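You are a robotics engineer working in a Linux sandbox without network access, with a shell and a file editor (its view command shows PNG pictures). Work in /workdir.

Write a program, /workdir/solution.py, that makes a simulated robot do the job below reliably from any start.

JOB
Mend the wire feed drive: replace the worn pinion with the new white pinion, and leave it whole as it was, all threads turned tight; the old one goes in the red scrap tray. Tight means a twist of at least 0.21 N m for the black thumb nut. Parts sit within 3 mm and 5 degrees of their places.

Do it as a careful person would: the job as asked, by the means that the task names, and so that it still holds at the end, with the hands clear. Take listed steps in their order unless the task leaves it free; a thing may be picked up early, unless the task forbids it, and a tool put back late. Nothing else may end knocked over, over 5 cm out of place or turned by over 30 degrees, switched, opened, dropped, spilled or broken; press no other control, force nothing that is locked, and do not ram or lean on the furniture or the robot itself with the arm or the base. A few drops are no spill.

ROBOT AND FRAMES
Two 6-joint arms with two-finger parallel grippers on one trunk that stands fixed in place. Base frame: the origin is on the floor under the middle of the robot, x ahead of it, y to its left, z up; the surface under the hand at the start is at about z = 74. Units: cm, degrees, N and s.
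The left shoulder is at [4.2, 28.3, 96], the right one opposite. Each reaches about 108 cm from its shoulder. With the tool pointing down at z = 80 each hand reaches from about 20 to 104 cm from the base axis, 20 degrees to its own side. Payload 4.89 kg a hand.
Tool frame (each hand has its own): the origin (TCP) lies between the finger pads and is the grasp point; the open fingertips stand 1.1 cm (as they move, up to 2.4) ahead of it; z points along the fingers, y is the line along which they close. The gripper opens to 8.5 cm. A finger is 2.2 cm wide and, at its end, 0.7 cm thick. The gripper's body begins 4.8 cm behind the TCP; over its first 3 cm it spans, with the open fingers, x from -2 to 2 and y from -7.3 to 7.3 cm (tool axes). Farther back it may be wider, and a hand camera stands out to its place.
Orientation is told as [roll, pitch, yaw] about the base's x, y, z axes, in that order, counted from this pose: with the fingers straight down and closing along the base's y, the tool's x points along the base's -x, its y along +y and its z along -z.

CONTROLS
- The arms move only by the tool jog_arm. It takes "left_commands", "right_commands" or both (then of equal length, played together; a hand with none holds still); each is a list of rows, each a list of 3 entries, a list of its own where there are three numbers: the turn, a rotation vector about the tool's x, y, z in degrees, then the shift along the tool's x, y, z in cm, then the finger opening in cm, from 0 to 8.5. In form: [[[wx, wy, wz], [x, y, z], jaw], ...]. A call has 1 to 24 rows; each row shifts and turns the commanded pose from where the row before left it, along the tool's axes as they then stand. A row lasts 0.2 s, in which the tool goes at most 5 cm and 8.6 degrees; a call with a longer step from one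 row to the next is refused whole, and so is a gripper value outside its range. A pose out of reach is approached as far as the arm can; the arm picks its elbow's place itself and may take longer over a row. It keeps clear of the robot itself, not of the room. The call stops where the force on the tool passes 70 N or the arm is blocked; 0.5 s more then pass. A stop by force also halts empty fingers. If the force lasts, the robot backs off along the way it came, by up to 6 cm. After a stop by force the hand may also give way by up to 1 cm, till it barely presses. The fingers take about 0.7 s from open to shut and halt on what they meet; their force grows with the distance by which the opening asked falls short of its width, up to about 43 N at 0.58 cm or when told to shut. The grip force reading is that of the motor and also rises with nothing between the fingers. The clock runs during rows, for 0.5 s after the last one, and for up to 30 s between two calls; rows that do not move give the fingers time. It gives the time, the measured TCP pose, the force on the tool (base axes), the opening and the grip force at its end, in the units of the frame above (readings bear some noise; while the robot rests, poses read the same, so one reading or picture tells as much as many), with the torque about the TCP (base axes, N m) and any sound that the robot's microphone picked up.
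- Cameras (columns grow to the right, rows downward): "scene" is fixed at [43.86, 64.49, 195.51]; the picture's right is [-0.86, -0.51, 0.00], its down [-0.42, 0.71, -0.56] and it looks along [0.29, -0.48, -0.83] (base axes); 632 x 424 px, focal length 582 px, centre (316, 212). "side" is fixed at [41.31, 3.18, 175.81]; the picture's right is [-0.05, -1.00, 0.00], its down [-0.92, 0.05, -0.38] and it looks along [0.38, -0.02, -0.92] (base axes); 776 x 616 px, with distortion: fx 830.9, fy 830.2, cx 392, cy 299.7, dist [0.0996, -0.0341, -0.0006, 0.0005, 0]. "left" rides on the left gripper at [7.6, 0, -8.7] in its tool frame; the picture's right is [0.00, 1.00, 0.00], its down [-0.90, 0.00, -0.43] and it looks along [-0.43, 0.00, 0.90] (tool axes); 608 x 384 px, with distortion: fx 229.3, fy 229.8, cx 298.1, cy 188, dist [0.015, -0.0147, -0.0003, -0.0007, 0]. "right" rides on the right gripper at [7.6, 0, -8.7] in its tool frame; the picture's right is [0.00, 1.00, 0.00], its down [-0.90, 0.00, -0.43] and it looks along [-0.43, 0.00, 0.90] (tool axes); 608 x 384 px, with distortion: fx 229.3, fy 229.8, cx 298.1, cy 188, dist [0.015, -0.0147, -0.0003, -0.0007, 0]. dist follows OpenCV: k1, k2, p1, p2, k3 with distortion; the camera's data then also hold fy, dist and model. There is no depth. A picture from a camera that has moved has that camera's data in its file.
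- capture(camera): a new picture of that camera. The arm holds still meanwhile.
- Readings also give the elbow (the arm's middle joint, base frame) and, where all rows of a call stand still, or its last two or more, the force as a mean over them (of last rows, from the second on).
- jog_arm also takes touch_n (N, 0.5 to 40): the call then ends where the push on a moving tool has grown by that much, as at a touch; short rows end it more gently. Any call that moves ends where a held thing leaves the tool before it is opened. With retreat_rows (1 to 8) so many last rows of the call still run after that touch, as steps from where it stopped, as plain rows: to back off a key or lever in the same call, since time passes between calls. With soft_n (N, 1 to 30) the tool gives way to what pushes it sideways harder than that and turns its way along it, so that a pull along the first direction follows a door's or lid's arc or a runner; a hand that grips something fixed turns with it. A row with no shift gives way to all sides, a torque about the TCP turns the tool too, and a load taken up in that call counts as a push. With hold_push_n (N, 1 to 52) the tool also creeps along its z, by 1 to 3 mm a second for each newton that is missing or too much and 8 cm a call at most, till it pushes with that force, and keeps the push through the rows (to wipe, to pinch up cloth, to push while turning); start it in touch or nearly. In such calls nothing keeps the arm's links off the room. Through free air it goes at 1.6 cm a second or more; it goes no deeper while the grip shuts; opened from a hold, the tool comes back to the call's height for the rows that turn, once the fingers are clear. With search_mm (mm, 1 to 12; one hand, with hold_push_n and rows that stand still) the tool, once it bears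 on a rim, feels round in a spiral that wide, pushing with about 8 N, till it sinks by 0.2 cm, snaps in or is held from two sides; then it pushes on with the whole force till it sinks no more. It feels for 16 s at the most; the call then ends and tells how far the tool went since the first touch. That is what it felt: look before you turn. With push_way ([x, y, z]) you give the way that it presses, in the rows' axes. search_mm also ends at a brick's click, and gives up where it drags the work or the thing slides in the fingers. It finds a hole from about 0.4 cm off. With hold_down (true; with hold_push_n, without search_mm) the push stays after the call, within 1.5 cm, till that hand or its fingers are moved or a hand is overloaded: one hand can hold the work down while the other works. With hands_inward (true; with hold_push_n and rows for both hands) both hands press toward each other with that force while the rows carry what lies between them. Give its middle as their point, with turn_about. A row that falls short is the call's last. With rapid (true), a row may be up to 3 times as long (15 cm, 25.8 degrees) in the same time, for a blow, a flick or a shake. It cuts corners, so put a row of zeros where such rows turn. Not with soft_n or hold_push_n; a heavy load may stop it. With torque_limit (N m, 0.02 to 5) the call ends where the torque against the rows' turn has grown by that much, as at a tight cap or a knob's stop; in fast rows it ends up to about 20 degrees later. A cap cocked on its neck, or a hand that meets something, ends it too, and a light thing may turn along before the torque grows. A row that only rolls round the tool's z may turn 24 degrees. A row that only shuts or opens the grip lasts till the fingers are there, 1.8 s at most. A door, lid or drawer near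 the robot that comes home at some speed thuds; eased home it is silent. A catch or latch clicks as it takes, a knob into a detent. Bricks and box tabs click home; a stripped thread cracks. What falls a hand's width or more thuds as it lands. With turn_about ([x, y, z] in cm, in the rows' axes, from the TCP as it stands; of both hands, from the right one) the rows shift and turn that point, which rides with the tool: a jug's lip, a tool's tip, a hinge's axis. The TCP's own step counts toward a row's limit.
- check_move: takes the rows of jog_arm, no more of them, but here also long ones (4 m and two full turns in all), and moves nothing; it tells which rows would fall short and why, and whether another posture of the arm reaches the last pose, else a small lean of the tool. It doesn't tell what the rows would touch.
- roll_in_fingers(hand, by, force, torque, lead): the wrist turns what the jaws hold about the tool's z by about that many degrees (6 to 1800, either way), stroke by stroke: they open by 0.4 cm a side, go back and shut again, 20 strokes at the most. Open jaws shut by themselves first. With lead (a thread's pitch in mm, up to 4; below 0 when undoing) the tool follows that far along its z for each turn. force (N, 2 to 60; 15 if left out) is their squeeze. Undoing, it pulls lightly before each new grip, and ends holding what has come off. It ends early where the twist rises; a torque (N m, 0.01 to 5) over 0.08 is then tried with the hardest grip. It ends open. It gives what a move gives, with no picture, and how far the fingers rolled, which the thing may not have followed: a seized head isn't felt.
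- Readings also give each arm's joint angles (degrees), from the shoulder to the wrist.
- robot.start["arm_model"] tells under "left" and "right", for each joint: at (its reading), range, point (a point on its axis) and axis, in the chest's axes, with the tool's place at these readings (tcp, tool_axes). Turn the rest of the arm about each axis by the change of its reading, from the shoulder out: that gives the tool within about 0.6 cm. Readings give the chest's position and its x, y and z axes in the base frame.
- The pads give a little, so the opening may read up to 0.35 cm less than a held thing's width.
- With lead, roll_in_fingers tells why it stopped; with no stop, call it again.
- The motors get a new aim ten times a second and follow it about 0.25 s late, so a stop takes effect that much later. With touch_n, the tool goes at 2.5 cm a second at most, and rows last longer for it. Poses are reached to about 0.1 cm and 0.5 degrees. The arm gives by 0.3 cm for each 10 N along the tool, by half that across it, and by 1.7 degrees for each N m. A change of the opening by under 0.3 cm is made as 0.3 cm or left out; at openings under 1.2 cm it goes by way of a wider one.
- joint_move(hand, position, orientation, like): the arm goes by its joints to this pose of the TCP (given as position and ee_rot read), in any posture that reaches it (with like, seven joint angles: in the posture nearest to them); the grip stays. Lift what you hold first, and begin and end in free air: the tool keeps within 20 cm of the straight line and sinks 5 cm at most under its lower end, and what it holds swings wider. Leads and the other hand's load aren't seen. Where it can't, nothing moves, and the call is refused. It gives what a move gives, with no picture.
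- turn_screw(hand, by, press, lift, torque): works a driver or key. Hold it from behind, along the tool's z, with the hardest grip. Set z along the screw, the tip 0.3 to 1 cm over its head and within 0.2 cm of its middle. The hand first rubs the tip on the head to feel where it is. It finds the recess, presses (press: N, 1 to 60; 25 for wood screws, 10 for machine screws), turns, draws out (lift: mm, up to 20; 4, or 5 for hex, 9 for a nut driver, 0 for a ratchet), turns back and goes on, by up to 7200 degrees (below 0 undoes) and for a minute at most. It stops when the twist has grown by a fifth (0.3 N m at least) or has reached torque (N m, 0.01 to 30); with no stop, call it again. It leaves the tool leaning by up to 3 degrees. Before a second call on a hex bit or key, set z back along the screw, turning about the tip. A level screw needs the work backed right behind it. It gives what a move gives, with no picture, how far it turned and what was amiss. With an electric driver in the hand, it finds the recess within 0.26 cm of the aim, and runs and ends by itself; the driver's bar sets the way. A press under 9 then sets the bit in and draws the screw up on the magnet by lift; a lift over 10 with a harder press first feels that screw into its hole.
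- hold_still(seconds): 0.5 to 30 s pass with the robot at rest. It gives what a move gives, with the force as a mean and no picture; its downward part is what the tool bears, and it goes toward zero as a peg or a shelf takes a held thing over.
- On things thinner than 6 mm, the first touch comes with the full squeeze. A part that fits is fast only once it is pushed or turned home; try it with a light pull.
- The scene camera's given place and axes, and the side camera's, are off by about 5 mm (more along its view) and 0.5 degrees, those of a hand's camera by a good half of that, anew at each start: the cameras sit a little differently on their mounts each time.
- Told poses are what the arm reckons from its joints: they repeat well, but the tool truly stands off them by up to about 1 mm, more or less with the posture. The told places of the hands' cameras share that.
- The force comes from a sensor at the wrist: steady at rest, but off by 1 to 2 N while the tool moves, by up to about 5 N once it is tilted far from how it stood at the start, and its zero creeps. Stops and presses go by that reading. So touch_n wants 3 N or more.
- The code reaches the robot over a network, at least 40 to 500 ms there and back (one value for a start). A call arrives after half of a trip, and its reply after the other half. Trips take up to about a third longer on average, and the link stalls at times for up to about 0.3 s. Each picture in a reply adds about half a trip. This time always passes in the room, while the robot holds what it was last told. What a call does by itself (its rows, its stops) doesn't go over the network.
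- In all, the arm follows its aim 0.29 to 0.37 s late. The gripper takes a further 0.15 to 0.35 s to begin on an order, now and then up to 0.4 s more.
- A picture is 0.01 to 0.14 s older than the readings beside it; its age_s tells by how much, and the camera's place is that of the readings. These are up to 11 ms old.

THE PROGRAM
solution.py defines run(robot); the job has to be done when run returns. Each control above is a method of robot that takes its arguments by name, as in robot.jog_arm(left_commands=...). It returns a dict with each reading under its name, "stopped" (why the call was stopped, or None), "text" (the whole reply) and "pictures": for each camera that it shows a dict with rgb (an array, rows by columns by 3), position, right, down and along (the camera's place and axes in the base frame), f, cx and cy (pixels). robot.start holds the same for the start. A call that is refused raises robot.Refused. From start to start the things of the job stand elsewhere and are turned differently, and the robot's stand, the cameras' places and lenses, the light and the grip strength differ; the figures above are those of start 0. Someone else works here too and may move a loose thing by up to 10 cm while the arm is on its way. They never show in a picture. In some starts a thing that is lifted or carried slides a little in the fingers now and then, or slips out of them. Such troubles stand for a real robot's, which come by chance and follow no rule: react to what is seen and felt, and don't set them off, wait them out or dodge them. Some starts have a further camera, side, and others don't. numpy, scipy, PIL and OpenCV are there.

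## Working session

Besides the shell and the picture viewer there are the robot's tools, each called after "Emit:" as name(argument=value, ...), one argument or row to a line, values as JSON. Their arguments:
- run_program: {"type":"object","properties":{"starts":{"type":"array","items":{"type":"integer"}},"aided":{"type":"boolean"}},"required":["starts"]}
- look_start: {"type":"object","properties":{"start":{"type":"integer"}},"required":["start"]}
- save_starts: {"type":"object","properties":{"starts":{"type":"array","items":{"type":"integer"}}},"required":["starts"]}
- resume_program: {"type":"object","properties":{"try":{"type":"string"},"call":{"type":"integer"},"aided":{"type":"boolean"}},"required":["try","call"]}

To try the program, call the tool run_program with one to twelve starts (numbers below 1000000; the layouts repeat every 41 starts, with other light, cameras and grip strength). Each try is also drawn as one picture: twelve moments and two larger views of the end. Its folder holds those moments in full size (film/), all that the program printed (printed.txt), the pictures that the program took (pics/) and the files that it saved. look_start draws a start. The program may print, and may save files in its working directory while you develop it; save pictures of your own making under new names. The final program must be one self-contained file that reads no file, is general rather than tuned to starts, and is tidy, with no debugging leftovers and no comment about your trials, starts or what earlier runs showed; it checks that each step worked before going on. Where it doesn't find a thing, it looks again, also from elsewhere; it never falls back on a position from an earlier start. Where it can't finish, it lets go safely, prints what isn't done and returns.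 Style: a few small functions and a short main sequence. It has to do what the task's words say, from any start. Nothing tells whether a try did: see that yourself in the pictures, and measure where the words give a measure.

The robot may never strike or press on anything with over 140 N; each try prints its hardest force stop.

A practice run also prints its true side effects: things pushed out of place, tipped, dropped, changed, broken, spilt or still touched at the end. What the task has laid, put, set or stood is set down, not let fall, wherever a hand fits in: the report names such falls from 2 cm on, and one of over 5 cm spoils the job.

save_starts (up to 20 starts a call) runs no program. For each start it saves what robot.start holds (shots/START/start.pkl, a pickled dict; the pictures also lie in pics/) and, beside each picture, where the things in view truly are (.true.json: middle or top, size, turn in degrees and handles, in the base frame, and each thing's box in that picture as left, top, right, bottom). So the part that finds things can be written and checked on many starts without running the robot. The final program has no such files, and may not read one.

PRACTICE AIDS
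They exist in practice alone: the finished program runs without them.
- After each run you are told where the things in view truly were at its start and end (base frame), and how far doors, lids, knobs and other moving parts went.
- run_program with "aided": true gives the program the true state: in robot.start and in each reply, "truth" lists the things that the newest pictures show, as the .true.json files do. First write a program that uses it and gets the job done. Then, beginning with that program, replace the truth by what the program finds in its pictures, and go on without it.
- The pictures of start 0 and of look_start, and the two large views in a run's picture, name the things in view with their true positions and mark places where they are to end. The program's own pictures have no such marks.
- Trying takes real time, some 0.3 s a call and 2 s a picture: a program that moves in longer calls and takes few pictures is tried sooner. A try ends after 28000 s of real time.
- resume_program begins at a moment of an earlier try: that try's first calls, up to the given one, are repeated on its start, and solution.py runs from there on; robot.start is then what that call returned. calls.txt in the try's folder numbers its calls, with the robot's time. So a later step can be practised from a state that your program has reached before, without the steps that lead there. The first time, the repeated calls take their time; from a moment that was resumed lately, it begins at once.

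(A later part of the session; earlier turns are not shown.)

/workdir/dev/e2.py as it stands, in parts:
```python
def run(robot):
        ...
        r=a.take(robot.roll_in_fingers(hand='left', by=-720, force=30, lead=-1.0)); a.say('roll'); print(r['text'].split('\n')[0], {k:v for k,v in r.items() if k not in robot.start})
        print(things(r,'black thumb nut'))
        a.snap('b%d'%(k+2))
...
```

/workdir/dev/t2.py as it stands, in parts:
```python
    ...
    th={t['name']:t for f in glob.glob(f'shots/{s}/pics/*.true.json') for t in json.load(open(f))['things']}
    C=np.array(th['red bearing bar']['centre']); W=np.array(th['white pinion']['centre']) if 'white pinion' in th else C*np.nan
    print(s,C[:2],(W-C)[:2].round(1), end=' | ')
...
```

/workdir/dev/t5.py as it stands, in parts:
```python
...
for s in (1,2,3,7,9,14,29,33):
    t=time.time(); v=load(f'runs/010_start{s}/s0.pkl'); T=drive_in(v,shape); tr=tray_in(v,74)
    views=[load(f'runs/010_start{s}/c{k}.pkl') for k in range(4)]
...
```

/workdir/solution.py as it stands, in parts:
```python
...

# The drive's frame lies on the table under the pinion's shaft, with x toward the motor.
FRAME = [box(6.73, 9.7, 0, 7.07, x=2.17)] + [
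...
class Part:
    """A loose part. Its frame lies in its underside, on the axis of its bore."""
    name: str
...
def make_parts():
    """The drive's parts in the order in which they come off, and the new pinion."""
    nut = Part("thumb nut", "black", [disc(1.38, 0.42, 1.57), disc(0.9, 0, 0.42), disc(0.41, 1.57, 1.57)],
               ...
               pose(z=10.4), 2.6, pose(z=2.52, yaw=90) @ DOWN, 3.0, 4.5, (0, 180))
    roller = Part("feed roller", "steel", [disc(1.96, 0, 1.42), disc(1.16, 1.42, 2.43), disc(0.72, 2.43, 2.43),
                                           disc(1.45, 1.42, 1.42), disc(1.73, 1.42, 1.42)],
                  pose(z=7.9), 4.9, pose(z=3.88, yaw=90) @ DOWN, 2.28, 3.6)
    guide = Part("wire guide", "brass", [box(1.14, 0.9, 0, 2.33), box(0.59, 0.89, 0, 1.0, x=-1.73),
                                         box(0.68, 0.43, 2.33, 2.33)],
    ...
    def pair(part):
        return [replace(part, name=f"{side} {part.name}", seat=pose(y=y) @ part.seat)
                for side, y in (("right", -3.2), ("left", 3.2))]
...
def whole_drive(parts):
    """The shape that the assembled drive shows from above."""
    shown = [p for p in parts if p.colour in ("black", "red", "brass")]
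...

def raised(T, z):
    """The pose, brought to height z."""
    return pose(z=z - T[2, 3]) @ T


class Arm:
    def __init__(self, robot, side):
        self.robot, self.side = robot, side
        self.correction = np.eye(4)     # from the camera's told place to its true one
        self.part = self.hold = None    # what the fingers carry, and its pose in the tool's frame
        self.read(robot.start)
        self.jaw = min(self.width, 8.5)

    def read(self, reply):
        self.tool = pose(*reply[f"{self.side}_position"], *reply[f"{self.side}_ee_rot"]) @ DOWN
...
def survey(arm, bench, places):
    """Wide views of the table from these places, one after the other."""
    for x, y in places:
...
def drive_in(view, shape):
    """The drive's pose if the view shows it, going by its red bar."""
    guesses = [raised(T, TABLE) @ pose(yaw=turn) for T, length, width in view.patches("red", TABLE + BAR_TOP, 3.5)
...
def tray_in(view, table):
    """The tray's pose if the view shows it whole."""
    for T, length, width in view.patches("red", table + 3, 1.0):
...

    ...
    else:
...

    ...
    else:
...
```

View /workdir/v/a.png

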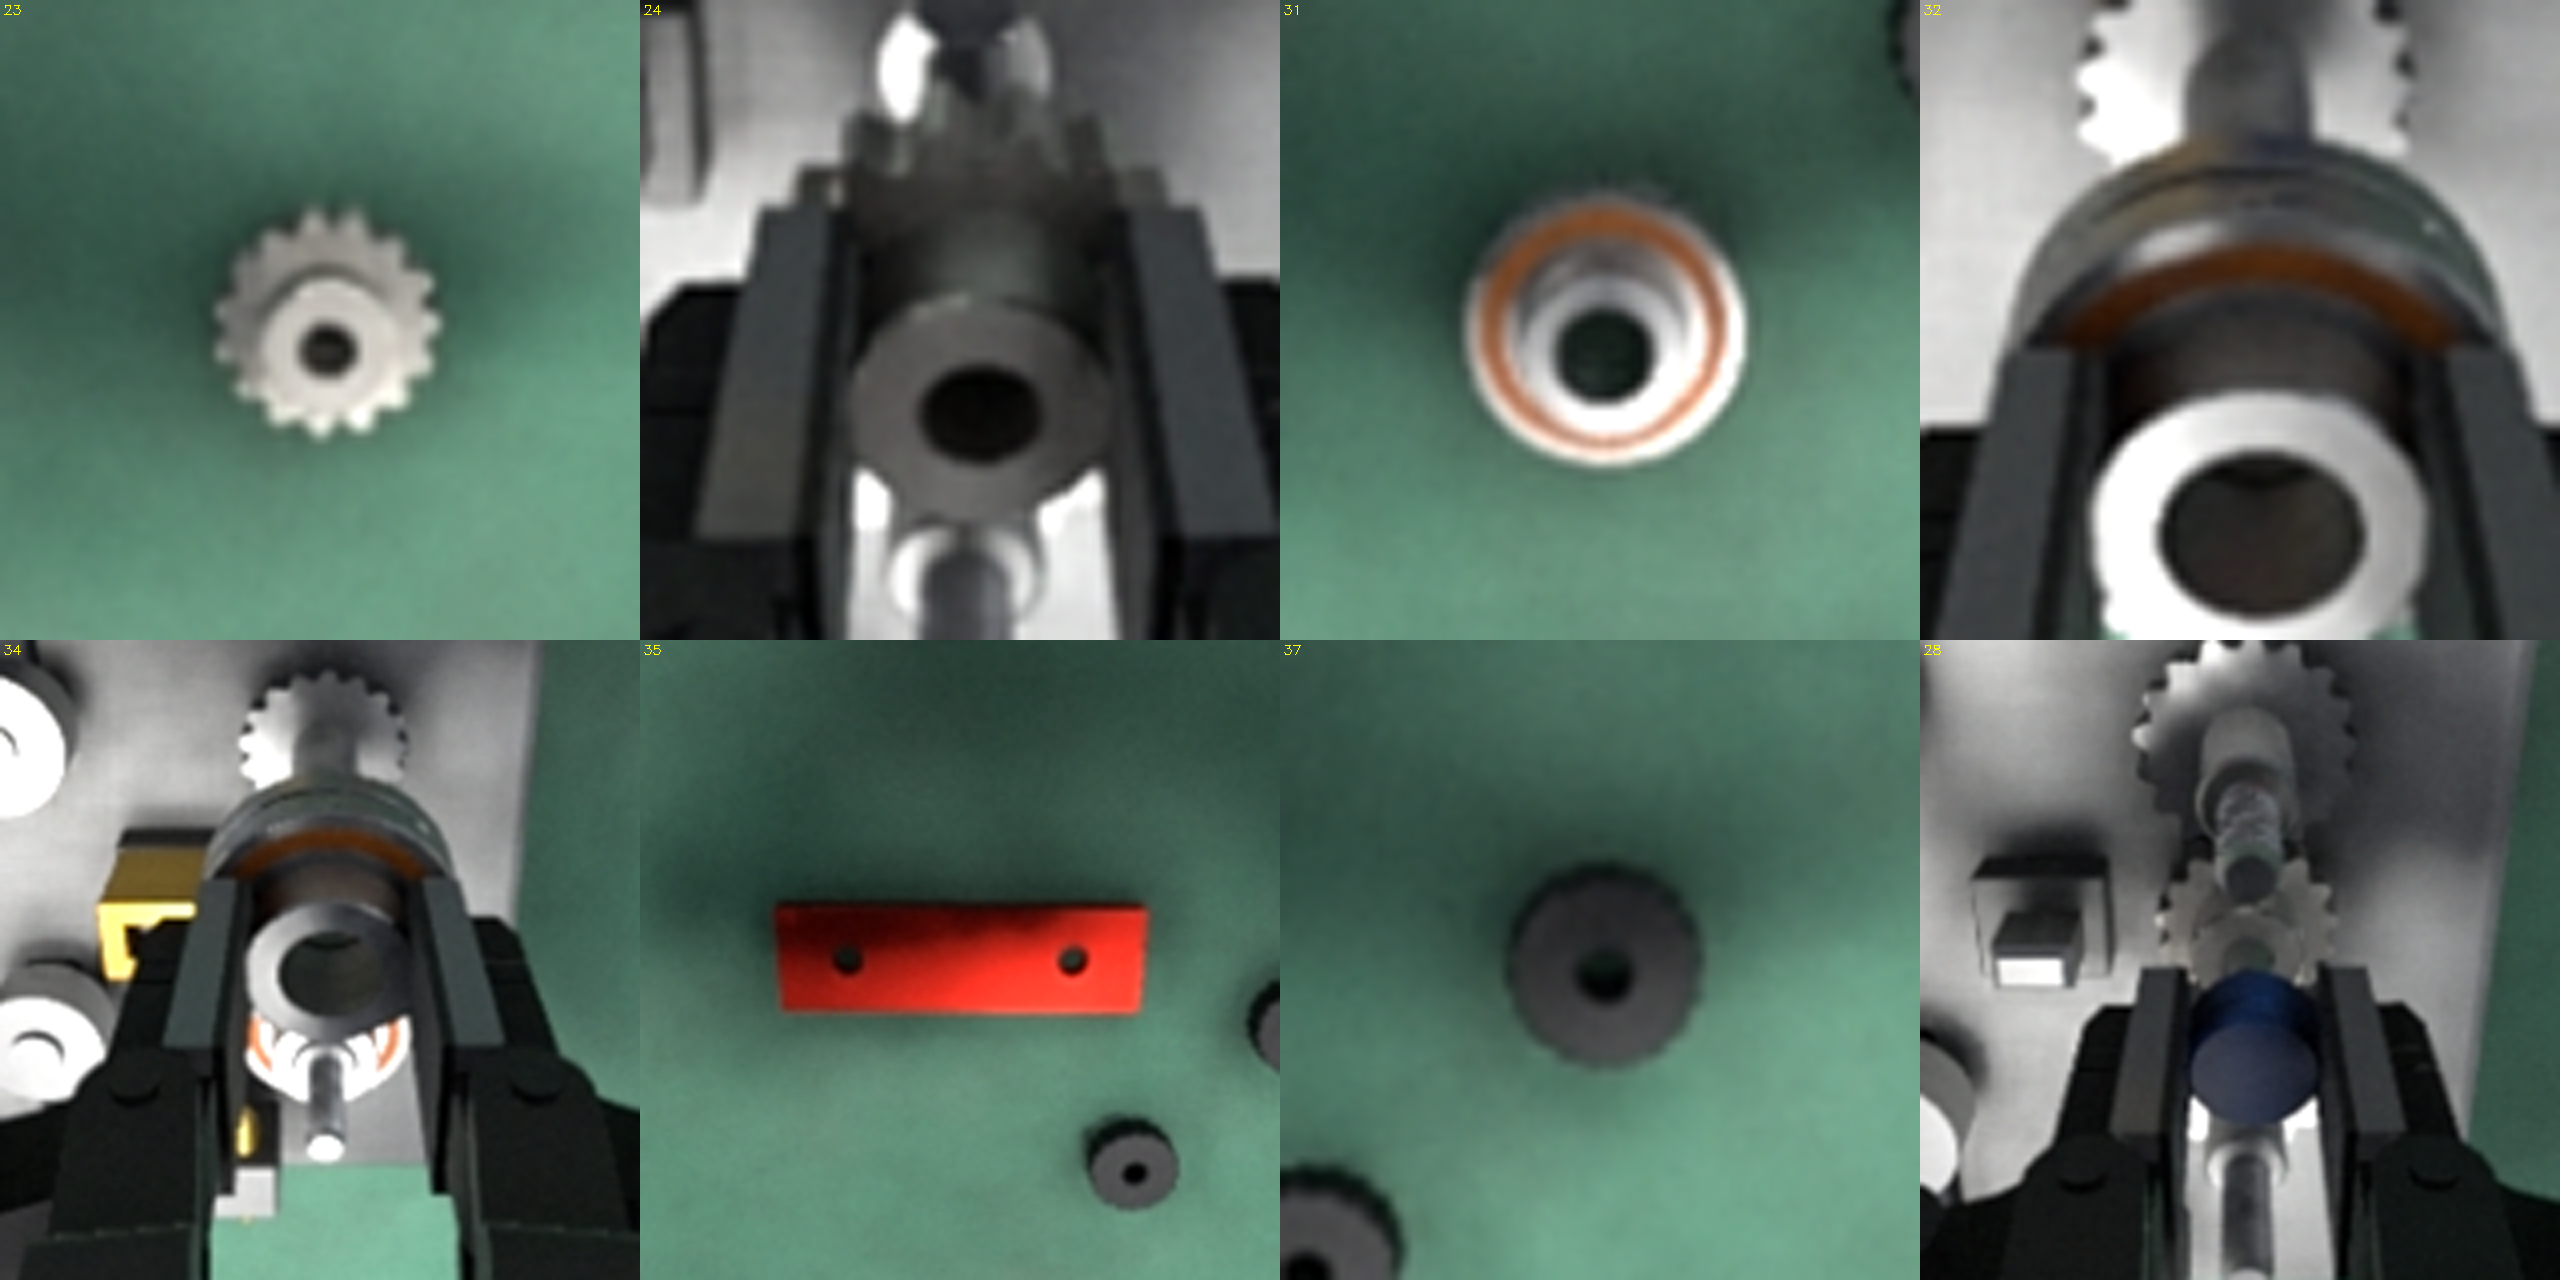

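```bash
cd /workdir && cp -r src dev/src_v1 && python - <<'E'
import re
p='/workdir/src/a_eye.py'; s=open(p).read()
s=s.replace('''def disc(r, z0''','''def raised(T, z):
    """The pose, brought to height z."""
    return pose(z=z - T[2, 3]) @ T


def yaw_of(T):
    return np.degrees(np.arctan2(-T[0, 1], T[1, 1]))


def tilt_of(T):
    return np.degrees(np.arccos(np.clip(T[2, 2], -1, 1)))


def disc(r, z0''')
s=s.replace('''def distance(shape, points):''','''def bounds(shape, T):
    """The low and the high corner of the box round the shape at T."""
    points = apply(T, edges(shape)[0])
    return points.min(0), points.max(0)


def distance(shape, points):''')
s=s.replace('''    spread tells how far off the start may be: six numbers for the pose (own frame), then six for the camera.''',
'''    spread tells how far off the start may be: six numbers for the pose (base axes), then six for the camera.''')
s=s.replace('''    free, x = np.flatnonzero(spread), np.zeros(12)

    def placed(view, x):
        return view.camera @ inv(view.camera @ pose(*x[6:])) @ start @ pose(*x[:6])
''','''    free, x = np.flatnonzero(spread), np.zeros(12)
    pivot = pose(*apply(start, shape[0][1]))

    def moved(x):
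        return pivot @ pose(*x[:6]) @ inv(pivot) @ start

    def placed(view, x):
        return view.camera @ inv(view.camera @ pose(*x[6:])) @ moved(x)
''')
s=s.replace("    return start @ pose(*x[:6]), pose(*x[6:]), np.array(found)","    return moved(x), pose(*x[6:]), np.array(found)")
s=s.replace('''    return True, np.array([x, y, (z0 + z1) / 2]), np.array([r, r, (z1 - z0) / 2])''','''    return True, np.array([x, y, (z0 + z1) / 2]), np.array([r, r, (z1 - z0) / 2])''')
open(p,'w').write(s)
E
cat > src/b_things.py <<'E'
# ---------------------------------------------------------------- the things

# The drive's frame lies on the table under the pinion's shaft, with x toward the motor.
PLATE = [box(6.73, 9.7, 0, 7.07, x=2.17)]
FRAME = PLATE + [piece for s in (-1, 1) for piece in (
    disc(1.51, 7.8, 9.11, 6.72, 3.81 * s), box(0.83, 0.83, 7, 9.39, 2.07, 8.14 * s),
    disc(0.49, 7.09, 7.09, -3.61, 8.83 * s), disc(0.49, 7.09, 7.09, 8.03, 8.83 * s))]
FITTINGS = [disc(0.33, 7, 9.9), box(1.1, 1.0, 7, 8, x=3.45), box(0.55, 0.32, 8, 9.9, x=3.45), box(4.2, 2.7, 0, 6, x=13)] + [
    piece for s in (-1, 1) for piece in (
        disc(1.7, 7, 7.85, y=3.2 * s), disc(0.62, 7, 10.3, y=3.2 * s), disc(0.36, 7, 12.8, y=3.2 * s))]
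CARD = [box(2, 40, 0, 28, x=22)]
TRAY = [box(5, 7, 0, 0.4)] + [piece for s in (-1, 1) for piece in (box(0.15, 7, 0, 3, x=4.85 * s), box(5, 0.15, 0, 3, y=6.85 * s))]
TABLE = 74.0
PLATE_TOP, BAR_TOP, TRAY_FLOOR = 7.05, 11.4, 0.4
LOW, CLEAR = 4.5, 13.8      # over the table: above all loose parts, and above all of the drive
TRAVEL = 17.5               # over the table: the tool's height on its way
ROUND = tuple(range(0, 360, 30))


@dataclass(eq=False)
class Part:
    """A loose part. Its frame lies in its underside, on the axis of its bore."""
    name: str
    colour: str
    shape: list
    seat: np.ndarray            # its place in the drive's frame
    grip: np.ndarray            # the tool's pose in its frame
    width: float                # between the fingers
    turns: tuple                # about its axis, that leave it as it is
    rests: tuple                # roll and pitch with which it can lie if it is not upright
    pose: np.ndarray = None     # where it was last known to be
    fast: bool = True           # made fast in its seat

    @property
    def body(self):
        return self.shape, self.pose


def make_parts():
    """The drive's parts in the order in which they come off, and the new pinion."""
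    nut = Part("thumb nut", "black", [disc(1.38, 0.5, 1.6), disc(0.9, 0, 0.5), disc(0.41, 1.6, 1.6), disc(0.41, 0, 0)],
               pose(z=BAR_TOP), pose(z=2.62) @ DOWN, 2.7, ROUND, ((0, 90), (0, 180)))
    bar = Part("bearing bar", "red", [box(1.5, 5.2, 0, 1), disc(0.46, 1, 1, y=-3.2), disc(0.46, 1, 1, y=3.2)],
               pose(z=10.4), pose(z=2.52, yaw=90) @ DOWN, 3.0, (0, 180), ((0, -90),))
    roller = Part("feed roller", "steel", [disc(1.96, 0, 1.42), disc(1.16, 1.42, 2.43), disc(0.72, 2.43, 2.43), disc(0.72, 0, 0),
                                           disc(1.45, 1.42, 1.42), disc(1.73, 1.42, 1.42)],
                  pose(z=7.9), pose(z=3.88, yaw=90) @ DOWN, 2.28, ROUND, ((0, 90), (0, 128), (0, 180)))
    guide = Part("wire guide", "brass", [box(1.14, 0.9, 0, 2.33), box(0.59, 0.89, 0, 1.0, x=-1.73),
                                         box(0.68, 0.43, 2.33, 2.33), box(0.68, 0.43, 0, 0)],
                 pose(3.45, 0, 8.0), pose(z=3.0) @ DOWN, 1.82, (0,), ((90, 0), (-90, 0), (0, 90), (0, -132), (0, 180)))
    cap = Part("cap", "blue", [disc(0.91, 0, 1.23), disc(0.4, 0, 0)],
               pose(z=9.0), pose(z=2.52, yaw=90) @ DOWN, 1.88, ROUND, ((0, 90), (0, 180)))
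    worn = Part("worn pinion", "brown", [disc(1.42, 0, 0.8), disc(0.92, 0.8, 1.9), disc(0.42, 1.9, 1.9), disc(0.42, 0, 0)],
                pose(z=7.1), pose(z=3.32, yaw=90) @ DOWN, 1.85, tuple(range(0, 360, 24)), ((0, 90), (0, 114), (0, 180)))

    def pair(part):
        return [replace(part, name=f"{side} {part.name}", seat=pose(y=y) @ part.seat)
                for side, y in (("right", -3.2), ("left", 3.2))]

    return [*pair(nut), bar, *pair(roller), guide, cap, worn], replace(worn, name="white pinion", colour="white", fast=False)


class Bench:
    """What is known of the table: the poses of the drive, the tray and the parts, and the bare places."""

    def __init__(self, parts):
        self.parts, self.drive, self.tray, self.places = parts, None, None, []

    @property
    def table(self):
        return TABLE if self.drive is None else self.drive[2, 3]

    def bodies(self, but=None):
        """All that can hide something or be run into."""
        fixed = [(FRAME + FITTINGS, self.drive), (CARD, self.drive), (TRAY, self.tray)]
        return [(shape, T) for shape, T in fixed + [p.body for p in self.parts if p is not but] if T is not None]

    def over_drive(self, T, margin=0.0):
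        return distance(PLATE, apply(inv(self.drive), [T[:3, 3]]) * [1, 1, 0]) <= margin

    def over_tray(self, T):
        return self.tray is not None and (np.abs(apply(inv(self.tray), T[:3, 3])[:2]) < (4.7, 6.7)).all()

    def floor(self, T):
        return self.table + PLATE_TOP * self.over_drive(T) + TRAY_FLOOR * self.over_tray(T)

    def over_seat(self, part):
        """How far up its post the part sits (inf: it is not on its post)."""
        seat = self.drive @ part.seat
        turned = min(abs(yaw_of(inv(seat) @ part.pose @ pose(yaw=turn))) for turn in part.turns) * (len(part.turns) < 3)
        on_post = apart(seat, part.pose) < 0.3 and tilt_of(part.pose) < 5 and turned < 5
        return abs((part.pose - seat)[2, 3]) if on_post else np.inf


def whole_drive(parts):
    """The shape that the assembled drive shows from above."""
    shown = [p for p in parts if p.colour in ("black", "red", "brass")]
    return FRAME + [(is_round, apply(p.seat, centre), half) for p in shown for is_round, centre, half in p.shape]


E
cat > src/c_arm.py <<'E'
# ------------------------------------------------------------------- the arm

class Trouble(Exception):
    """A step went wrong; a fresh look and another try may mend it."""


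def hand_pose(x, y, z, yaw=0.0, pitch=0.0):
    return pose(x, y, z, 0, pitch, yaw) @ DOWN


class Arm:
    def __init__(self, robot, side):
        self.robot, self.side, self.outward = robot, side, 1 if side == "left" else -1
        self.correction = np.eye(4)     # from the camera's told place to its true one
        self.part = self.hold = None    # what the fingers carry, and its pose in the tool's frame
        self.least_width = 0.0          # below which they have lost it
        self.sounds = []
        self.read(robot.start)
        self.jaw = min(self.width, 8.5)

    def read(self, reply):
        self.tool = pose(*reply[f"{self.side}_position"], *reply[f"{self.side}_ee_rot"]) @ DOWN
        self.width = reply[f"{self.side}_grip_width"]
        self.twist = reply[f"{self.side}_wrist_torque"][2]
        self.stopped = reply.get("stopped") or ""
        self.sounds.append(reply.get("heard") or "")
        self.reply = reply  #DEV

    def play(self, steps, **options):
        """Plays steps, each a pose in the tool's frame. Tells whether they were stopped."""
        rows = [[Rotation.from_matrix(step[:3, :3]).as_rotvec(degrees=True).tolist(), step[:3, 3].tolist(), float(self.jaw)]
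                for step in steps]
        for first in range(0, len(rows), 24):
            try:
                self.read(self.robot.jog_arm(**{f"{self.side}_commands": rows[first:first + 24]}, **options))
            except self.robot.Refused as refusal:
                raise Trouble(f"a move was refused: {refusal}")
            trace(self, options)  #DEV
            if self.part and (self.width < self.least_width or "left the tool" in self.stopped):
                raise Trouble(f"the {self.forget_part().name} slipped from the fingers")
            if self.stopped:
                return True
        return False

    def forget_part(self):
        part, self.part = self.part, None
        part.pose = self.tool @ self.hold
        return part

    def steps(self, goals, length, ease=(1.0,)):
        way = [numbers(self.tool @ DOWN)]
        for goal in goals:
            goal = numbers(goal @ DOWN)
            count = max(norm((goal - way[-1])[:3]) / length, norm((goal - way[-1])[3:]) / 8, 1)
            way += list(np.linspace(way[-1], goal, int(np.ceil(count)) + 1)[1:])
        way[-1:] = [way[-2] + share * (way[-1] - way[-2]) for share in ease]
        return [inv(pose(*a) @ DOWN) @ pose(*b) @ DOWN for a, b in zip(way, way[1:])]

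    def move(self, *goals):
        """Goes through free air, by way of the given poses."""
        for way in (goals, goals[-1:]):
            if self.play(self.steps(way, 2.5 if self.part else 4.0, ease=(0.6, 1.0, 1.0))):
                break
            if norm((self.tool - goals[-1])[:3, 3]) < 0.4:
                return
        raise Trouble(f"the {self.side} hand did not get to {goals[-1][:3, 3].round()}")

    def feel(self, goal, force):
        """Goes slowly toward a pose until it meets that force. Tells whether it did."""
        return self.play(self.steps([goal], 0.3), touch_n=force)

    def spin(self, degrees, sink=0.0, per_row=24.0, **options):
        """Rolls clockwise as seen from above while it sinks. Gives the degrees rolled."""
        rows, before = max(1, int(np.ceil(abs(degrees) / per_row))), yaw_of(self.tool)
        self.play([pose(z=sink / rows, yaw=degrees / rows)] * rows, **options)
        return before - yaw_of(self.tool)

    def grip(self, opening):
        self.jaw = min(opening, 8.5)
        self.play([np.eye(4)])

    def travel(self, goal, z):
        """Rises to height z, goes over the goal and sinks to it."""
        z = max(z, goal[2, 3])
        rise = [raised(self.tool, z)] if self.tool[2, 3] < z - 0.3 else []
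        self.move(*rise, *([raised(goal, z)] if goal[2, 3] < z else []), goal)

    def look_from(self, goal, z):
        self.jaw = 8.5
        self.travel(goal, z)
        picture = self.robot.capture(camera=self.side)["pictures"][self.side]
        keep_view(self, picture)  #DEV
        return View(picture, self.tool, self.width, self.correction)


E
cat > src/d_find.py <<'E'
# ------------------------------------------------------------------- finding

FINGERTIPS = 2.38   # shut, ahead of the tool's origin
SEARCH = [(-12, 0, 0), (0, 18, 0), (0, -18, 0), (8, 14, -90), (8, -14, 90), (-24, 16, 0), (-24, -16, 0), (0, 36, 0)]


def survey(arm, bench, places):
    """Wide views of the table from these places, one after the other."""
    for x, y in places:
        yield arm.look_from(hand_pose(x, y, bench.table + 32, pitch=-15), bench.table + TRAVEL)


def drive_in(view, shape):
    """The drive's pose if the view shows it, going by its red bar."""
    guesses = [raised(T, TABLE) @ pose(yaw=turn) for T, length, width in view.patches("red", TABLE + BAR_TOP, 3.5)
               if 8.5 < length < 12.5 and width < 6.5 for turn in (0, 180)]
    fits = [fit([view], shape, T, (1, 1, 0.5, 0, 0, 10), (9, 7, 5, 4, 3, 2, 2)) for T in guesses]
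    fits = [(found.sum(), T) for T, _, found in fits if len(found) > 150 and found.mean() > 0.35]
    note("drive_in", [(round(a), numbers(T)) for a, T in fits])  #DEV
    return max(fits, key=lambda pair: pair[0])[1] if fits else None


def tray_in(view, table):
    """The tray's pose if the view shows it whole."""
    for T, length, width in view.patches("red", table + 3, 1.0):
        corners = apply(T, [[-5, -7, 0], [-5, 7, 0], [5, -7, 0], [5, 7, 0]])
        if 12.5 < length < 17.5 and 8.5 < width < 13 and view.shows(corners, []).all():
            return fit([view], [box(5, 7, 0, 3)], raised(T, table), (1, 1, 0, 0, 0, 8), (9, 6, 4, 3, 2))[0]
    return None


def views_round(arm, T, yaws):
    x, y, z = T[:3, 3]
    return [arm.look_from(hand_pose(x, y + 2.5 * (-1) ** k, z + TRAVEL + 0.5, yaw), z + TRAVEL) for k, yaw in enumerate(yaws)]


def calibrate(arm, views, shape, T):
    """Learns from views all round a thing both where it is and where the camera sits on the hand."""
    T, correction, found = fit(views, shape, T, (1, 1, 0, 0, 0, 3, 0.3, 0.3, 0.3, 0.4, 0.4, 0.4), (12, 9, 7, 5, 4, 3, 2, 2, 2))
    note("calibrate", numbers(T), numbers(correction), found.mean(), len(found))  #DEV
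    if not len(found) or found.mean() < 0.45:
        raise Trouble(f"the {arm.side} camera's views do not agree")
    arm.correction = views[0].correction @ correction
    return T


def find_drive(arm, bench):
    """Finds the drive by eye and its height by touch."""
    shape = whole_drive(bench.parts)
    for view in survey(arm, bench, [(66, 12), (66, 32), (66, -8), (54, 12), (76, 22)]):
        T = drive_in(view, shape)
        if T is not None:
            break
    else:
        raise Trouble("the drive was not found")
    views = views_round(arm, raised(T, TABLE), (-135, -45, 45, 130))
    T = calibrate(arm, views, shape, raised(T, TABLE))
    tips_on_bar = T @ hand_pose(0, 0, BAR_TOP + FINGERTIPS, 90)
    arm.grip(0.0)
    arm.travel(pose(z=2) @ tips_on_bar, TABLE + TRAVEL)
    if not arm.feel(pose(z=-2) @ tips_on_bar, 4):
        raise Trouble("the drive was not felt where it was seen")
    bench.drive = calibrate(arm, views, shape, pose(z=(arm.tool - tips_on_bar)[2, 3]) @ T)
    arm.move(raised(arm.tool, bench.table + TRAVEL))
    for part in bench.parts:
        if part.fast:
            part.pose = bench.drive @ part.seat
    return True


def find_tray(arm, bench):
    x, y = (bench.drive @ pose(0, 30 * arm.outward) if bench.tray is None else bench.tray)[:2, 3]
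    for view in survey(arm, bench, [(x - 8, y), (x - 8, y - 15), (x - 8, y + 15), (x - 20, y)]):
        bench.tray = tray_in(view, bench.table)
        note("tray", None if bench.tray is None else numbers(bench.tray))  #DEV
        if bench.tray is not None:
            return
    raise Trouble("the tray was not found")


def find_bare_places(arm, bench):
    """Notes where the mat in front of the drive is bare."""
    view = arm.look_from(bench.drive @ hand_pose(-16, 0, TRAVEL + 8), bench.table + TRAVEL)
    patch = np.mgrid[-3:3.1:0.3, -3:3.1:0.3, 0:1].reshape(3, -1).T
    places = [bench.drive @ pose(x, y) for x in range(-28, -13, 2) for y in range(-24, 33, 2)]
    bench.places = [T for T in places
                    if view.sample(view.colours["mat"], apply(T, patch)).min() > 0.5 and view.shows(apply(T, patch), []).all()]


def colours_seen(view, part, T, others):
    """For each pixel that would show the part, were it at T, whether it has the part's colour."""
    corners = view.project(apply(T, edges(part.shape)[0]))
    low, high = np.clip([corners.min(0), corners.max(0)], 0, view.size - 1).astype(int)
    pixels = np.mgrid[low[0]:high[0] + 1, low[1]:high[1] + 1].reshape(2, -1).T
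    rays = view.rays(pixels)
    x, y = pixels[view.depth([(part.shape, T)], rays) < view.depth([view.hand, *others], rays)].T
    return view.colours[part.colour][y, x]


def lying_poses(part):
    """The ways in which the part can lie on a level floor, with its middle over the origin."""
    for roll, pitch in ((0, 0), *part.rests):
        for yaw in ROUND if pitch % 180 or len(part.turns) < 3 else [0]:
            T = pose(roll=roll, pitch=pitch, yaw=yaw)
            low, high = bounds(part.shape, T)
            yield pose(*-(low + high)[:2] / 2, -low[2]) @ T


def guesses(views, bench, part):
    """Poses that the part may have, each with its spread: where it was, its seat, and the patches of its colour."""
    turn = 15 * (len(part.turns) < 3)
    if part.pose is not None:
        yield part.pose, (0.5, 0.5, 0.03, 0, 0, turn)
        yield bench.drive @ part.seat, (0.1, 0.1, 0.5, 0, 0, turn)
    span = np.subtract(*bounds(part.shape, np.eye(4))[::-1]).max()
    tried = []
    for view, level in product(views, (0, PLATE_TOP)):
        for T, length, _ in view.patches(part.colour, bench.table + level + 1, 0.6):
            before_card = apply(inv(bench.drive), T[:3, 3])[0] < 20
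            fresh = all(apart(T, other) > 0.6 for other in tried)
            if 0.55 * span < length < 1.8 * span and bench.over_drive(T) == (level > 0) and before_card and fresh:
                tried.append(T)
                for lying in lying_poses(part):
                    yield pose(*T[:2, 3], bench.floor(T)) @ lying, (0.5, 0.5, 0.03, 0, 0, 15 * (tilt_of(lying) % 180 > 1) or turn)


def part_in(views, bench, part):
    """The part's pose if the views show it."""
    others = bench.bodies(but=part)
    best, best_score = None, 0.0
    ranks = []  #DEV
    for guess, spread in guesses(views, bench, part):
        taken = any(p is not part and p.pose is not None and norm((p.pose - guess)[:3, 3]) < 1 for p in bench.parts)
        if taken or not any(view.shows(guess[None, :3, 3], []).all() for view in views):
            continue
        T, _, found = fit(views, part.shape, guess, spread, (7, 5, 3, 2, 2), others)
        colours = np.concatenate([colours_seen(view, part, T, others) for view in views])
        score = (found - 0.25).sum() + 0.1 * (colours - 0.5).sum()
        if len(found) and len(colours): ranks.append((score, found.mean(), len(found), colours.mean(), T))  #DEV
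        if score > best_score and len(found) > 20 and found.mean() > 0.4 and colours.mean() > 0.5:
            best, best_score = T, score
    show_ranks(ranks, bench, part)  #DEV
    return best


def leads(arm, bench, part):
    """Where to look closely for a part: where it was last, and then wherever wide views round the drive show it."""
    if part.pose is not None:
        yield part.pose, 0
    for x, y, yaw in SEARCH:
        view = arm.look_from(bench.drive @ hand_pose(x, arm.outward * y, TRAVEL + 8, arm.outward * yaw), bench.table + TRAVEL)
        T = part_in([view], bench, part)
        if T is not None:
            yield T, arm.outward * yaw


def find(arm, bench, part):
    """Finds where a part is and how it lies, from two close views."""
    for lead, yaw in leads(arm, bench, part):
        for _ in range(2):
            stands = [pose(*lead[:2, 3], bench.table, yaw=yaw) @ hand_pose(0, y, 0) for y in (5, -5)]
            z = bench.table + (TRAVEL if any(bench.over_drive(T, 9) for T in stands) else 10)
            views = [arm.look_from(raised(T, z), level) for T, level in zip(stands, (bench.table + TRAVEL, z))]
            T = part_in(views, bench, part)
            if T is None:
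                break
            if apart(T, lead) < 4:
                note("found", part.name, numbers(inv(bench.drive) @ T), "tilt", round(tilt_of(T)))  #DEV
                part.pose = T
                return
            lead = T
    raise Trouble(f"the {part.name} was not found")


E
cat > src/e_act.py <<'E'
# ------------------------------------------------------------------ handling

TRIES = 12
YAW_LIMIT = 135
PLAY = 1.1                      # by which the fingers are wider than a part as they come
LEAD, THREAD = 0.125, 2200      # of the nuts: cm a turn, and degrees from first thread to tight
TIGHT = 0.30                    # N m
WOBBLE = [(0, 0), (0.16, 0), (-0.16, 0), (0, 0.16), (0, -0.16), (0.3, 0), (-0.3, 0)]


def room(bench, part, tool, width):
    """The gap that the open hand has at this pose, up to 1 cm."""
    return min(gap((gripper(width + PLAY), tool), bench.bodies(but=part)), 1.0)


def proper_grasp(bench, part):
    """The tool's pose for the grip with which the part is put in, if it can be had."""
    usual = yaw_of(bench.drive @ part.seat @ part.grip)
    tools = [part.pose @ pose(yaw=turn) @ part.grip for turn in part.turns]
    if bench.over_seat(part) < 1.5:
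        return min(tools, key=lambda tool: abs(yaw_of(tool) - usual))
    merits = [(room(bench, part, tool, part.width) - abs(yaw_of(tool) - usual) / 1000, tool)
              for tool in tools if abs(yaw_of(tool)) <= YAW_LIMIT and tilt_of(part.pose) < 8]
    merit, tool = max(merits, key=lambda pair: pair[0], default=(0, None))
    return tool if merit > 0.05 else None


def any_grasps(part):
    """Ways to take a part however it lies, with the fingers closing across its axis: (tool's pose, width)."""
    up = part.pose[:3, 2]
    if abs(up[2]) < 0.95:
        yaws = np.degrees(np.arctan2(up[1], up[0])) + np.array([0, 180])
    else:
        yaws = yaw_of(part.pose) + np.array(ROUND if len(part.turns) > 2 else (0, 90, 180, 270))
    centre = apply(part.pose, part.shape[0][1])
    for yaw, pitch in product(yaws, (-30, -15, 0, 15, 30)):
        heading = pose(*centre, yaw=yaw)
        low, high = bounds(part.shape, inv(heading) @ part.pose)
        lean = np.sin(np.radians(pitch))
        tips = heading @ hand_pose(-1.3 * lean, (low + high)[1] / 2, max(low[2] + 0.2 + 1.1 * abs(lean), -1.0), 0, pitch)
        if (high - low)[1] < 6 and abs(yaw_of(tips)) <= YAW_LIMIT:
            yield tips @ pose(z=-FINGERTIPS), (high - low)[1]


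def close_on(arm, bench, part, tool, width):
    """Brings the open fingers down round the part and shuts them."""
    arm.jaw = width + PLAY
    top = bench.table + CLEAR if bench.over_drive(tool, 2) else bounds(*part.body)[1][2] + 1
    arm.travel(tool @ pose(z=-max(top + FINGERTIPS - tool[2, 3], 1)), bench.table + TRAVEL)
    arm.feel(tool, 8)
    if (inv(arm.tool) @ tool)[2, 3] > 0.3:
        raise Trouble(f"the fingers met something over the {part.name}")
    off = (inv(tool) @ arm.tool)[:3, 3]
    arm.hold = inv(tool @ pose(off[0], 0, off[2])) @ part.pose
    arm.grip(0.0)
    if abs(arm.width - width) > 0.35:
        raise Trouble(f"the fingers missed the {part.name}")


def lift(arm, bench, part):
    """Takes charge of the gripped part; on the drive, draws it up by feel."""
    arm.part, arm.least_width, part.fast = part, arm.width - 0.8, False
    if bench.over_drive(part.pose, 2) and arm.feel(raised(arm.tool @ arm.hold, bench.table + CLEAR) @ inv(arm.hold), 30):
        raise Trouble(f"the {part.name} does not come off")


def carry(arm, bench, goal):
    """Carries the held part to a pose: high over the drive and low elsewhere."""
    start = arm.tool @ arm.hold
    hang = max(T[2, 3] - bounds(arm.part.shape, T)[0][2] for T in (start, goal))
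    low, high = bench.table + LOW + hang, bench.table + CLEAR + hang
    line = [pose(*a) @ DOWN @ arm.hold for a in np.linspace(numbers(arm.tool @ DOWN), numbers(goal @ inv(arm.hold) @ DOWN), 40)]
    near = [T for T in line if bench.over_drive(T, 6.5)]
    out, back = [raised(start, low)], [raised(goal, low)]
    if near:
        out = out * (near[0] is not line[0]) + [raised(near[0], low)] * (near[0] is not line[0]) + [raised(near[0], high)]
        back = [raised(near[-1], high)] + [raised(near[-1], low), *back] * (near[-1] is not line[-1])
    arm.move(*[T @ inv(arm.hold) for T in [*out, *back, goal]])


def held_at(arm, place):
    """The held part's pose at a place, turned as the part allows so that the hand stands as usual."""
    return min((place @ pose(yaw=turn) for turn in arm.part.turns),
               key=lambda T: abs(yaw_of(T @ inv(arm.hold)) - yaw_of(arm.part.grip)))


def release(arm):
    arm.forget_part()
    arm.grip(arm.width + PLAY)
    arm.move(arm.tool @ pose(z=-3))


def set_down(arm, bench, place):
    """Lowers the held part onto a place until it stands there."""
    part = arm.part
    carry(arm, bench, pose(z=3) @ place)
    touched = arm.feel(pose(z=-1) @ place @ inv(arm.hold), 4)
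    note("set down", part.name, "height", (arm.tool @ arm.hold - place)[2, 3].round(2))  #DEV
    if not touched or (arm.tool @ arm.hold - place)[2, 3] > 0.9:
        bench.places = [T for T in bench.places if apart(T, place) > 5]
        raise Trouble(f"the {part.name} did not meet the ground where it should")
    release(arm)


def free_place(bench, part, tool, hold, toward):
    """A pose on a bare place near the given one, with room for the part and for a hand that is turned like tool."""
    T = raised(tool @ hold, 0)
    T = pose(*-T[:2, 3], -bounds(part.shape, T)[0][2]) @ T
    others = bench.bodies(but=part)
    for spacing, place in product((5, 3), sorted(bench.places, key=lambda place: apart(place, toward))):
        place = pose(*place[:3, 3]) @ T
        if gap((part.shape, place), others) > spacing and gap((gripper(5), place @ inv(hold)), others) > 1:
            return place
    raise Trouble("there is no bare place on the table")


def park(arm, bench, toward):
    upright = held_at(arm, bench.drive) if tilt_of(inv(arm.part.grip) @ inv(arm.hold)) < 1 else arm.tool @ arm.hold
    set_down(arm, bench, free_place(bench, arm.part, upright @ inv(arm.hold), arm.hold, toward))


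def turn_up(arm, bench, part):
    """Moves a part that lies badly to a bare place, and turns it toward upright as far as one grip allows."""
    find_bare_places(arm, bench)
    plans = []
    for tool, width in any_grasps(part):
        cramped = 200 * max(0, 0.5 - room(bench, part, tool, width))
        for pitch in range(-30, 61, 15):
            after = hand_pose(0, 0, 0, 90 * arm.outward, pitch)
            effort = (tilt_of(tool @ DOWN) + abs(pitch) / 2) / 10 + width
            plans.append((tilt_of(after @ inv(tool) @ part.pose) + cramped + effort, tool, width, after))
    if not plans:
        raise Trouble(f"the {part.name} cannot be gripped as it lies")
    cost, tool, width, after = min(plans, key=lambda plan: plan[0])
    note("turn up", part.name, round(cost), numbers(tool @ DOWN), round(width, 2), numbers(after @ DOWN))  #DEV
    place = free_place(bench, part, after, inv(tool) @ part.pose, part.pose)
    close_on(arm, bench, part, tool, width)
    lift(arm, bench, part)
    set_down(arm, bench, place)


def fetch(arm, bench, part):
    """Takes a part by its proper grip and tells so; where that cannot be had, puts it more handily instead."""
    tool = proper_grasp(bench, part)
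    if tool is None:
        turn_up(arm, bench, part)
        return False
    close_on(arm, bench, part, tool, part.width)
    lift(arm, bench, part)
    return True


def insert(arm, bench, seat, depth):
    """Threads the held part onto its post and lowers it to within depth of its seat."""
    tool = seat @ inv(arm.hold)
    carry(arm, bench, raised(seat, bench.table + CLEAR))
    for x, y in WOBBLE:
        if x or y:
            arm.move(pose(z=0.7) @ arm.tool, raised(tool @ pose(x, y), arm.tool[2, 3] + 0.7))
        arm.feel(pose(z=-0.8) @ tool @ pose(x, y), 8)
        note("insert", arm.part.name, (x, y), "height", (arm.tool - tool)[2, 3].round(2), arm.sounds[-1])  #DEV
        if (arm.tool - tool)[2, 3] < depth:
            return
    raise Trouble(f"the {arm.part.name} does not go onto its post")


def stroke(arm, bench, nut, yaw, **options):
    """Turns the gripped nut until the hand has this yaw, following it along its thread."""
    height = (nut.pose - bench.drive @ nut.seat)[2, 3]
    degrees = yaw_of(arm.tool) - yaw
    sink = np.clip(LEAD * degrees / 360, min(height - 1, 0), max(height, 0))
    turned = arm.spin(degrees, sink, **options)
    nut.pose = pose(z=-sink * turned / degrees) @ nut.pose
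    return abs(turned)


def take_new_grip(arm, nut, yaw):
    arm.grip(nut.width + PLAY)
    arm.spin(yaw_of(arm.tool) - yaw, (arm.tool - nut.pose @ nut.grip)[2, 3])
    arm.grip(0.0)
    if abs(arm.width - nut.width) > 0.35:
        raise Trouble(f"the fingers missed the {nut.name}")


def unscrew(arm, bench, nut):
    """Turns a nut back, stroke by stroke, until a light pull lifts it."""
    close_on(arm, bench, nut, hand_pose(*(nut.pose @ nut.grip)[:3, 3], -YAW_LIMIT), nut.width)
    nut.fast, turned = False, 0.0
    while turned < 2 * THREAD:
        turned += stroke(arm, bench, nut, YAW_LIMIT)
        if bench.over_seat(nut) > 0.6 and not arm.feel(pose(z=0.7) @ arm.tool, 6):
            note("unscrewed", turned)  #DEV
            arm.hold = inv(nut.grip)
            return lift(arm, bench, nut)
        take_new_grip(arm, nut, -YAW_LIMIT)
    raise Trouble(f"the {nut.name} does not come off its thread")


def twist_up(arm, zero):
    """Turns on in small steps for as long as the nut may be getting tight. Tells whether it did."""
    curve = []  #DEV
    for step in range(12):
        arm.play([pose(yaw=4), np.eye(4), np.eye(4)])
        curve.append(round(arm.twist - zero, 2)); note("  twist", round(yaw_of(arm.tool)), curve)  #DEV
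        if arm.twist - zero > TIGHT:
            return True
        if step > 5 and arm.twist - zero < 0.08:
            break
    return False


def screw_on(arm, bench, nut):
    """Turns the nut that is gripped on its stud until it is tight."""
    turned = 0.0
    while turned < 2 * THREAD:
        arm.grip(nut.width + PLAY)
        zero = arm.twist
        take_new_grip(arm, nut, YAW_LIMIT)
        turned += 20 + stroke(arm, bench, nut, -YAW_LIMIT, per_row=24 if bench.over_seat(nut) > 0.3 else 8, torque_limit=0.2)
        note("stroke", round(turned), arm.stopped[:40], arm.twist, arm.width, arm.tool[2, 3], bench.over_seat(nut))  #DEV
        if arm.stopped and twist_up(arm, zero):
            return
    raise Trouble(f"the {nut.name} does not get tight")


def let_go(arm, bench):
    """Frees the hand: what it holds is set down, if that can be done."""
    for _ in range(3):
        try:
            if arm.part:
                park(arm, bench, arm.tool)
        except Trouble as trouble:
            print(trouble)
    if arm.part:
        arm.forget_part()
    arm.grip(max(arm.width + PLAY, arm.jaw))
    arm.play(arm.steps([raised(arm.tool, max(arm.tool[2, 3], bench.table + TRAVEL))], 2.0))


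def persist(step, arm, bench, *things):
    """Repeats a step until it tells that its aim is reached."""
    for _ in range(TRIES):
        try:
            note("==", step.__name__, [getattr(t, "name", "") for t in things])  #DEV
            if step(arm, bench, *things):
                return
        except Trouble as trouble:
            print(trouble)
            note("TROUBLE", trouble, numbers(inv(bench.drive) @ arm.tool @ DOWN) if bench.drive is not None else "")  #DEV
            let_go(arm, bench)
    raise Trouble(f"gave up after {TRIES} tries")


E
cat > src/z_job.py <<'E'
# ------------------------------------------------------------------- the job

HANDOVER = pose(60, -4)     # both hands reach the table here


def take_off(arm, bench, part):
    """Takes a part off the drive. Done once it is seen standing on the table, well clear."""
    toward = HANDOVER if part.colour == "brown" else bench.drive @ pose(-20, 4)
    if not part.fast:
        find(arm, bench, part)
        if tilt_of(part.pose) < 8 and not bench.over_drive(part.pose, 7) and apart(part.pose, toward) < 30:
            return True
    find_bare_places(arm, bench)
    if part.colour == "black" and bench.over_seat(part) < 1.1:
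        unscrew(arm, bench, part)
    elif not fetch(arm, bench, part):
        return False
    park(arm, bench, toward)
    return False


def put_on(arm, bench, part):
    """Fetches a part and makes it fast. Done once it is seen in its seat."""
    find(arm, bench, part)
    if bench.over_seat(part) < 0.3 and (part.fast or part.colour not in ("black", "blue")):
        return True
    if part.colour == "black" and bench.over_seat(part) < 1.1:
        close_on(arm, bench, part, hand_pose(*(part.pose @ part.grip)[:3, 3], YAW_LIMIT), part.width)
    elif fetch(arm, bench, part):
        arm.sounds.clear()
        insert(arm, bench, held_at(arm, bench.drive @ part.seat), {"black": 1.05, "blue": 0.7}.get(part.colour, 0.8))
        if part.colour == "blue":
            arm.feel(pose(z=-3) @ arm.tool, 25)
            part.fast = any("snap" in sound or "click" in sound for sound in arm.sounds)
            note("cap", arm.sounds, (arm.tool @ arm.hold - bench.drive @ part.seat)[2, 3])  #DEV
        part.pose = raised(bench.drive @ part.seat, (arm.forget_part().pose)[2, 3])
    else:
        return False
    if part.colour == "black":
        screw_on(arm, bench, part)
        part.fast = True
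    let_go(arm, bench)
    return False


def look_at_worn(arm, bench, part):
    """Lets the second hand learn where its camera sits, from the part that the first has set down for it."""
    find(arm, bench, part)
    part.pose = calibrate(arm, views_round(arm, part.pose, (-90, 0, 90)), part.shape, part.pose)
    return True


def scrap(arm, bench, part):
    """Stands a part in the tray. Done once it is seen there."""
    find_tray(arm, bench)
    find(arm, bench, part)
    if bench.over_tray(part.pose):
        return True
    if fetch(arm, bench, part):
        set_down(arm, bench, held_at(arm, bench.tray @ pose(z=TRAY_FLOOR)))
    return False


def stand_by(arm, bench):
    """Takes the hand out of the other's way."""
    arm.travel(hand_pose(52, 45 * arm.outward, bench.table + 33), bench.table + TRAVEL + 5)


def run(robot):
    left, right = Arm(robot, "left"), Arm(robot, "right")
    old, new = make_parts()
    bench = Bench([*old, new])
    worn = old[-1]
    try:
        stand_by(right, bench)
        persist(find_drive, left, bench)
        for part in old:
            persist(take_off, left, bench, part)
        stand_by(left, bench)
        persist(look_at_worn, right, bench, worn)
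        persist(scrap, right, bench, worn)
        stand_by(right, bench)
        for part in [new, *old[-2::-1]]:
            persist(put_on, left, bench, part)
        stand_by(left, bench)
        print("done")
    except Trouble as trouble:
        print("not done:", trouble)
E
cat > dev/hooks.py <<'E'
import pickle, time
np.set_printoptions(precision=2, suppress=True, linewidth=200)
_LOG = open("log.txt", "w"); _T = [0.0]; _N = [0]
def note(*a):
    print("%6.1f" % _T[0], *a, file=_LOG, flush=True)
def trace(arm, options):
    r = arm.reply; _T[0] = r["time"]
    note("      .", arm.side[0], numbers(arm.tool @ DOWN), "w", arm.width, "F", r[arm.side + "_force"], "T", arm.twist, options or "", arm.stopped[:60], arm.sounds[-1])
_CAP = {}
def keep_view(arm, picture):
    _N[0] += 1; p = {k: v for k, v in picture.items() if k != "rgb"}
    p.update(tool=arm.tool, width=arm.width, correction=arm.correction, jpg=cv2.imencode(".png", picture["rgb"])[1], truth=_CAP.get("truth"))
    b = _CAP.get("bench")
    if b: p.update(drive=b.drive, tray=b.tray, poses={q.name: q.pose for q in b.parts})
    pickle.dump(p, open("v%03d.pkl" % _N[0], "wb")); note("view", _N[0])
def show_ranks(ranks, bench, part):
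    ranks.sort(key=lambda r: -r[0]); seen = []
    for score, f, n, c, T in ranks:
        key = (round(tilt_of(T) / 20), *np.round(T[:2, 3] / 4))
        if key not in seen and len(seen) < 3:
            seen.append(key); note("  guess", part.name, "score %.0f found %.2f n %d colour %.2f tilt %.0f" % (score, f, n, c, tilt_of(T)), numbers(inv(bench.drive) @ T), "of", len(ranks))
    for t in _CAP.get("truth") or []:
        if t["name"].endswith(part.name.split()[-1]) and "tilt" in t:
            note("  guess truth", t["name"], apply(inv(bench.drive), t["centre"]), "yaw", t["yaw"], "tilt", t["tilt"])
def watch(robot, bench):
    _CAP["bench"] = bench; capture = robot.capture
    def wrapped(**k):
        r = capture(**k); _CAP["truth"] = r.get("truth"); 
        if isinstance(_CAP["truth"], dict): _CAP["truth"] = _CAP["truth"].get("things")
        return r
    robot.capture = wrapped


E
sed -i 's/^    worn = old\[-1\]$/    worn = old[-1]\n    watch(robot, bench)  #DEV/' src/z_job.py
cat >> dev/lib.py <<'E'

def show_ranks(ranks, bench, part):
    if not VERBOSE[0]: return
    ranks.sort(key=lambda r: -r[0]); seen = []
    for score, f, n, c, T in ranks:
        key = (round(tilt_of(T) / 20), *np.round(T[:2, 3] / 4))
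        if key not in seen and len(seen) < 4:
            seen.append(key); print("  guess", part.name, "score %.0f found %.2f n %d colour %.2f tilt %.0f" % (score, f, n, c, tilt_of(T)), numbers(inv(bench.drive) @ T).round(2), "of", len(ranks))
def bench_at(run,n):
    p=pickle.load(open(f'/workdir/runs/{run}/v{n:03d}.pkl','rb'))
    old,new=make_parts(); b=Bench([*old,new]); b.drive=p['drive']; b.tray=p['tray']
    for q in b.parts: q.pose=p['poses'][q.name]
    b.truth=p['truth']; b.named={q.name:q for q in b.parts}
    return b
E
cat > dev/t7.py <<'E'
from lib import *
import time
old,new=make_parts(); b=Bench([*old,new]); b.drive=pose(71.99,-5.1,74.02,yaw=.15)
for n,p in ((23,new),(27,old[6]),(29,old[5]),(31,old[4]),(35,old[2]),(37,old[1])):
    v=lv('012_start42',n); t=time.time(); T=part_in([v],b,p); print(p.name,round(time.time()-t,1))
    p.pose=T; t=time.time(); g=proper_grasp(b,p); print('grasp',numbers(g@DOWN),round(time.time()-t,1))
E
cd dev && python t7.py; python - <<'E'
import pickle,glob
p=pickle.load(open(sorted(glob.glob('/workdir/runs/010_start1/*.pkl'))[0],'rb')); print(type(p['truth']), str(p['truth'])[:300])
E
```

```text
  guess white pinion score 47 found 0.54 n 117 colour 0.82 tilt 90 [  4.63  17.16   1.42 -57.8   90.     0.  ] of 52
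  guess white pinion score 40 found 0.44 n 146 colour 0.76 tilt 0 [ 5.2  17.72  0.    0.    0.   -0.15] of 52
  guess white pinion score 40 found 0.50 n 110 colour 0.74 tilt 114 [  4.47  17.94   1.62 180.    66.   147.43] of 52
  guess white pinion score 38 found 0.45 n 138 colour 0.71 tilt 90 [   6.1    18.02    1.42 -175.78   90.      0.  ] of 52
white pinion 0.9
<class 'list'> [{'name': 'white pinion', 'centre': [77.1, 12.6, 74.9], 'size': [3.0, 3.0, 1.9], 'yaw': 11.0, 'tilt': 0, 'foot_top_z': [74.0, 75.9]}, {'name': 'brass wire guide', 'centre': [74.8, -5.0, 83.1], 'size': [1.8, 3.5, 2.3], 'yaw': -90.0, 'tilt': 0, 'foot_top_z': [82.0, 84.3]}, {'name': 'red bearing bar', /workdir/src/d_find.py:142: UserWarning: Gimbal lock detected. Setting third angle to zero since it is not possible to uniquely determine all angles.
  show_ranks(ranks, bench, part)  #DEV
Traceback (most recent call last):
  File "/workdir/dev/t7.py", line 6, in <module>
    p.pose=T; t=time.time(); g=proper_grasp(b,p); print('grasp',numbers(g@DOWN),round(time.time()-t,1))
                                                                        ~^~~~~
ValueError: matmul: Input operand 0 does not have enough dimensions (has 0, gufunc core with signature (n?,k),(k,m?)->(n?,m?) requires 1)
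```

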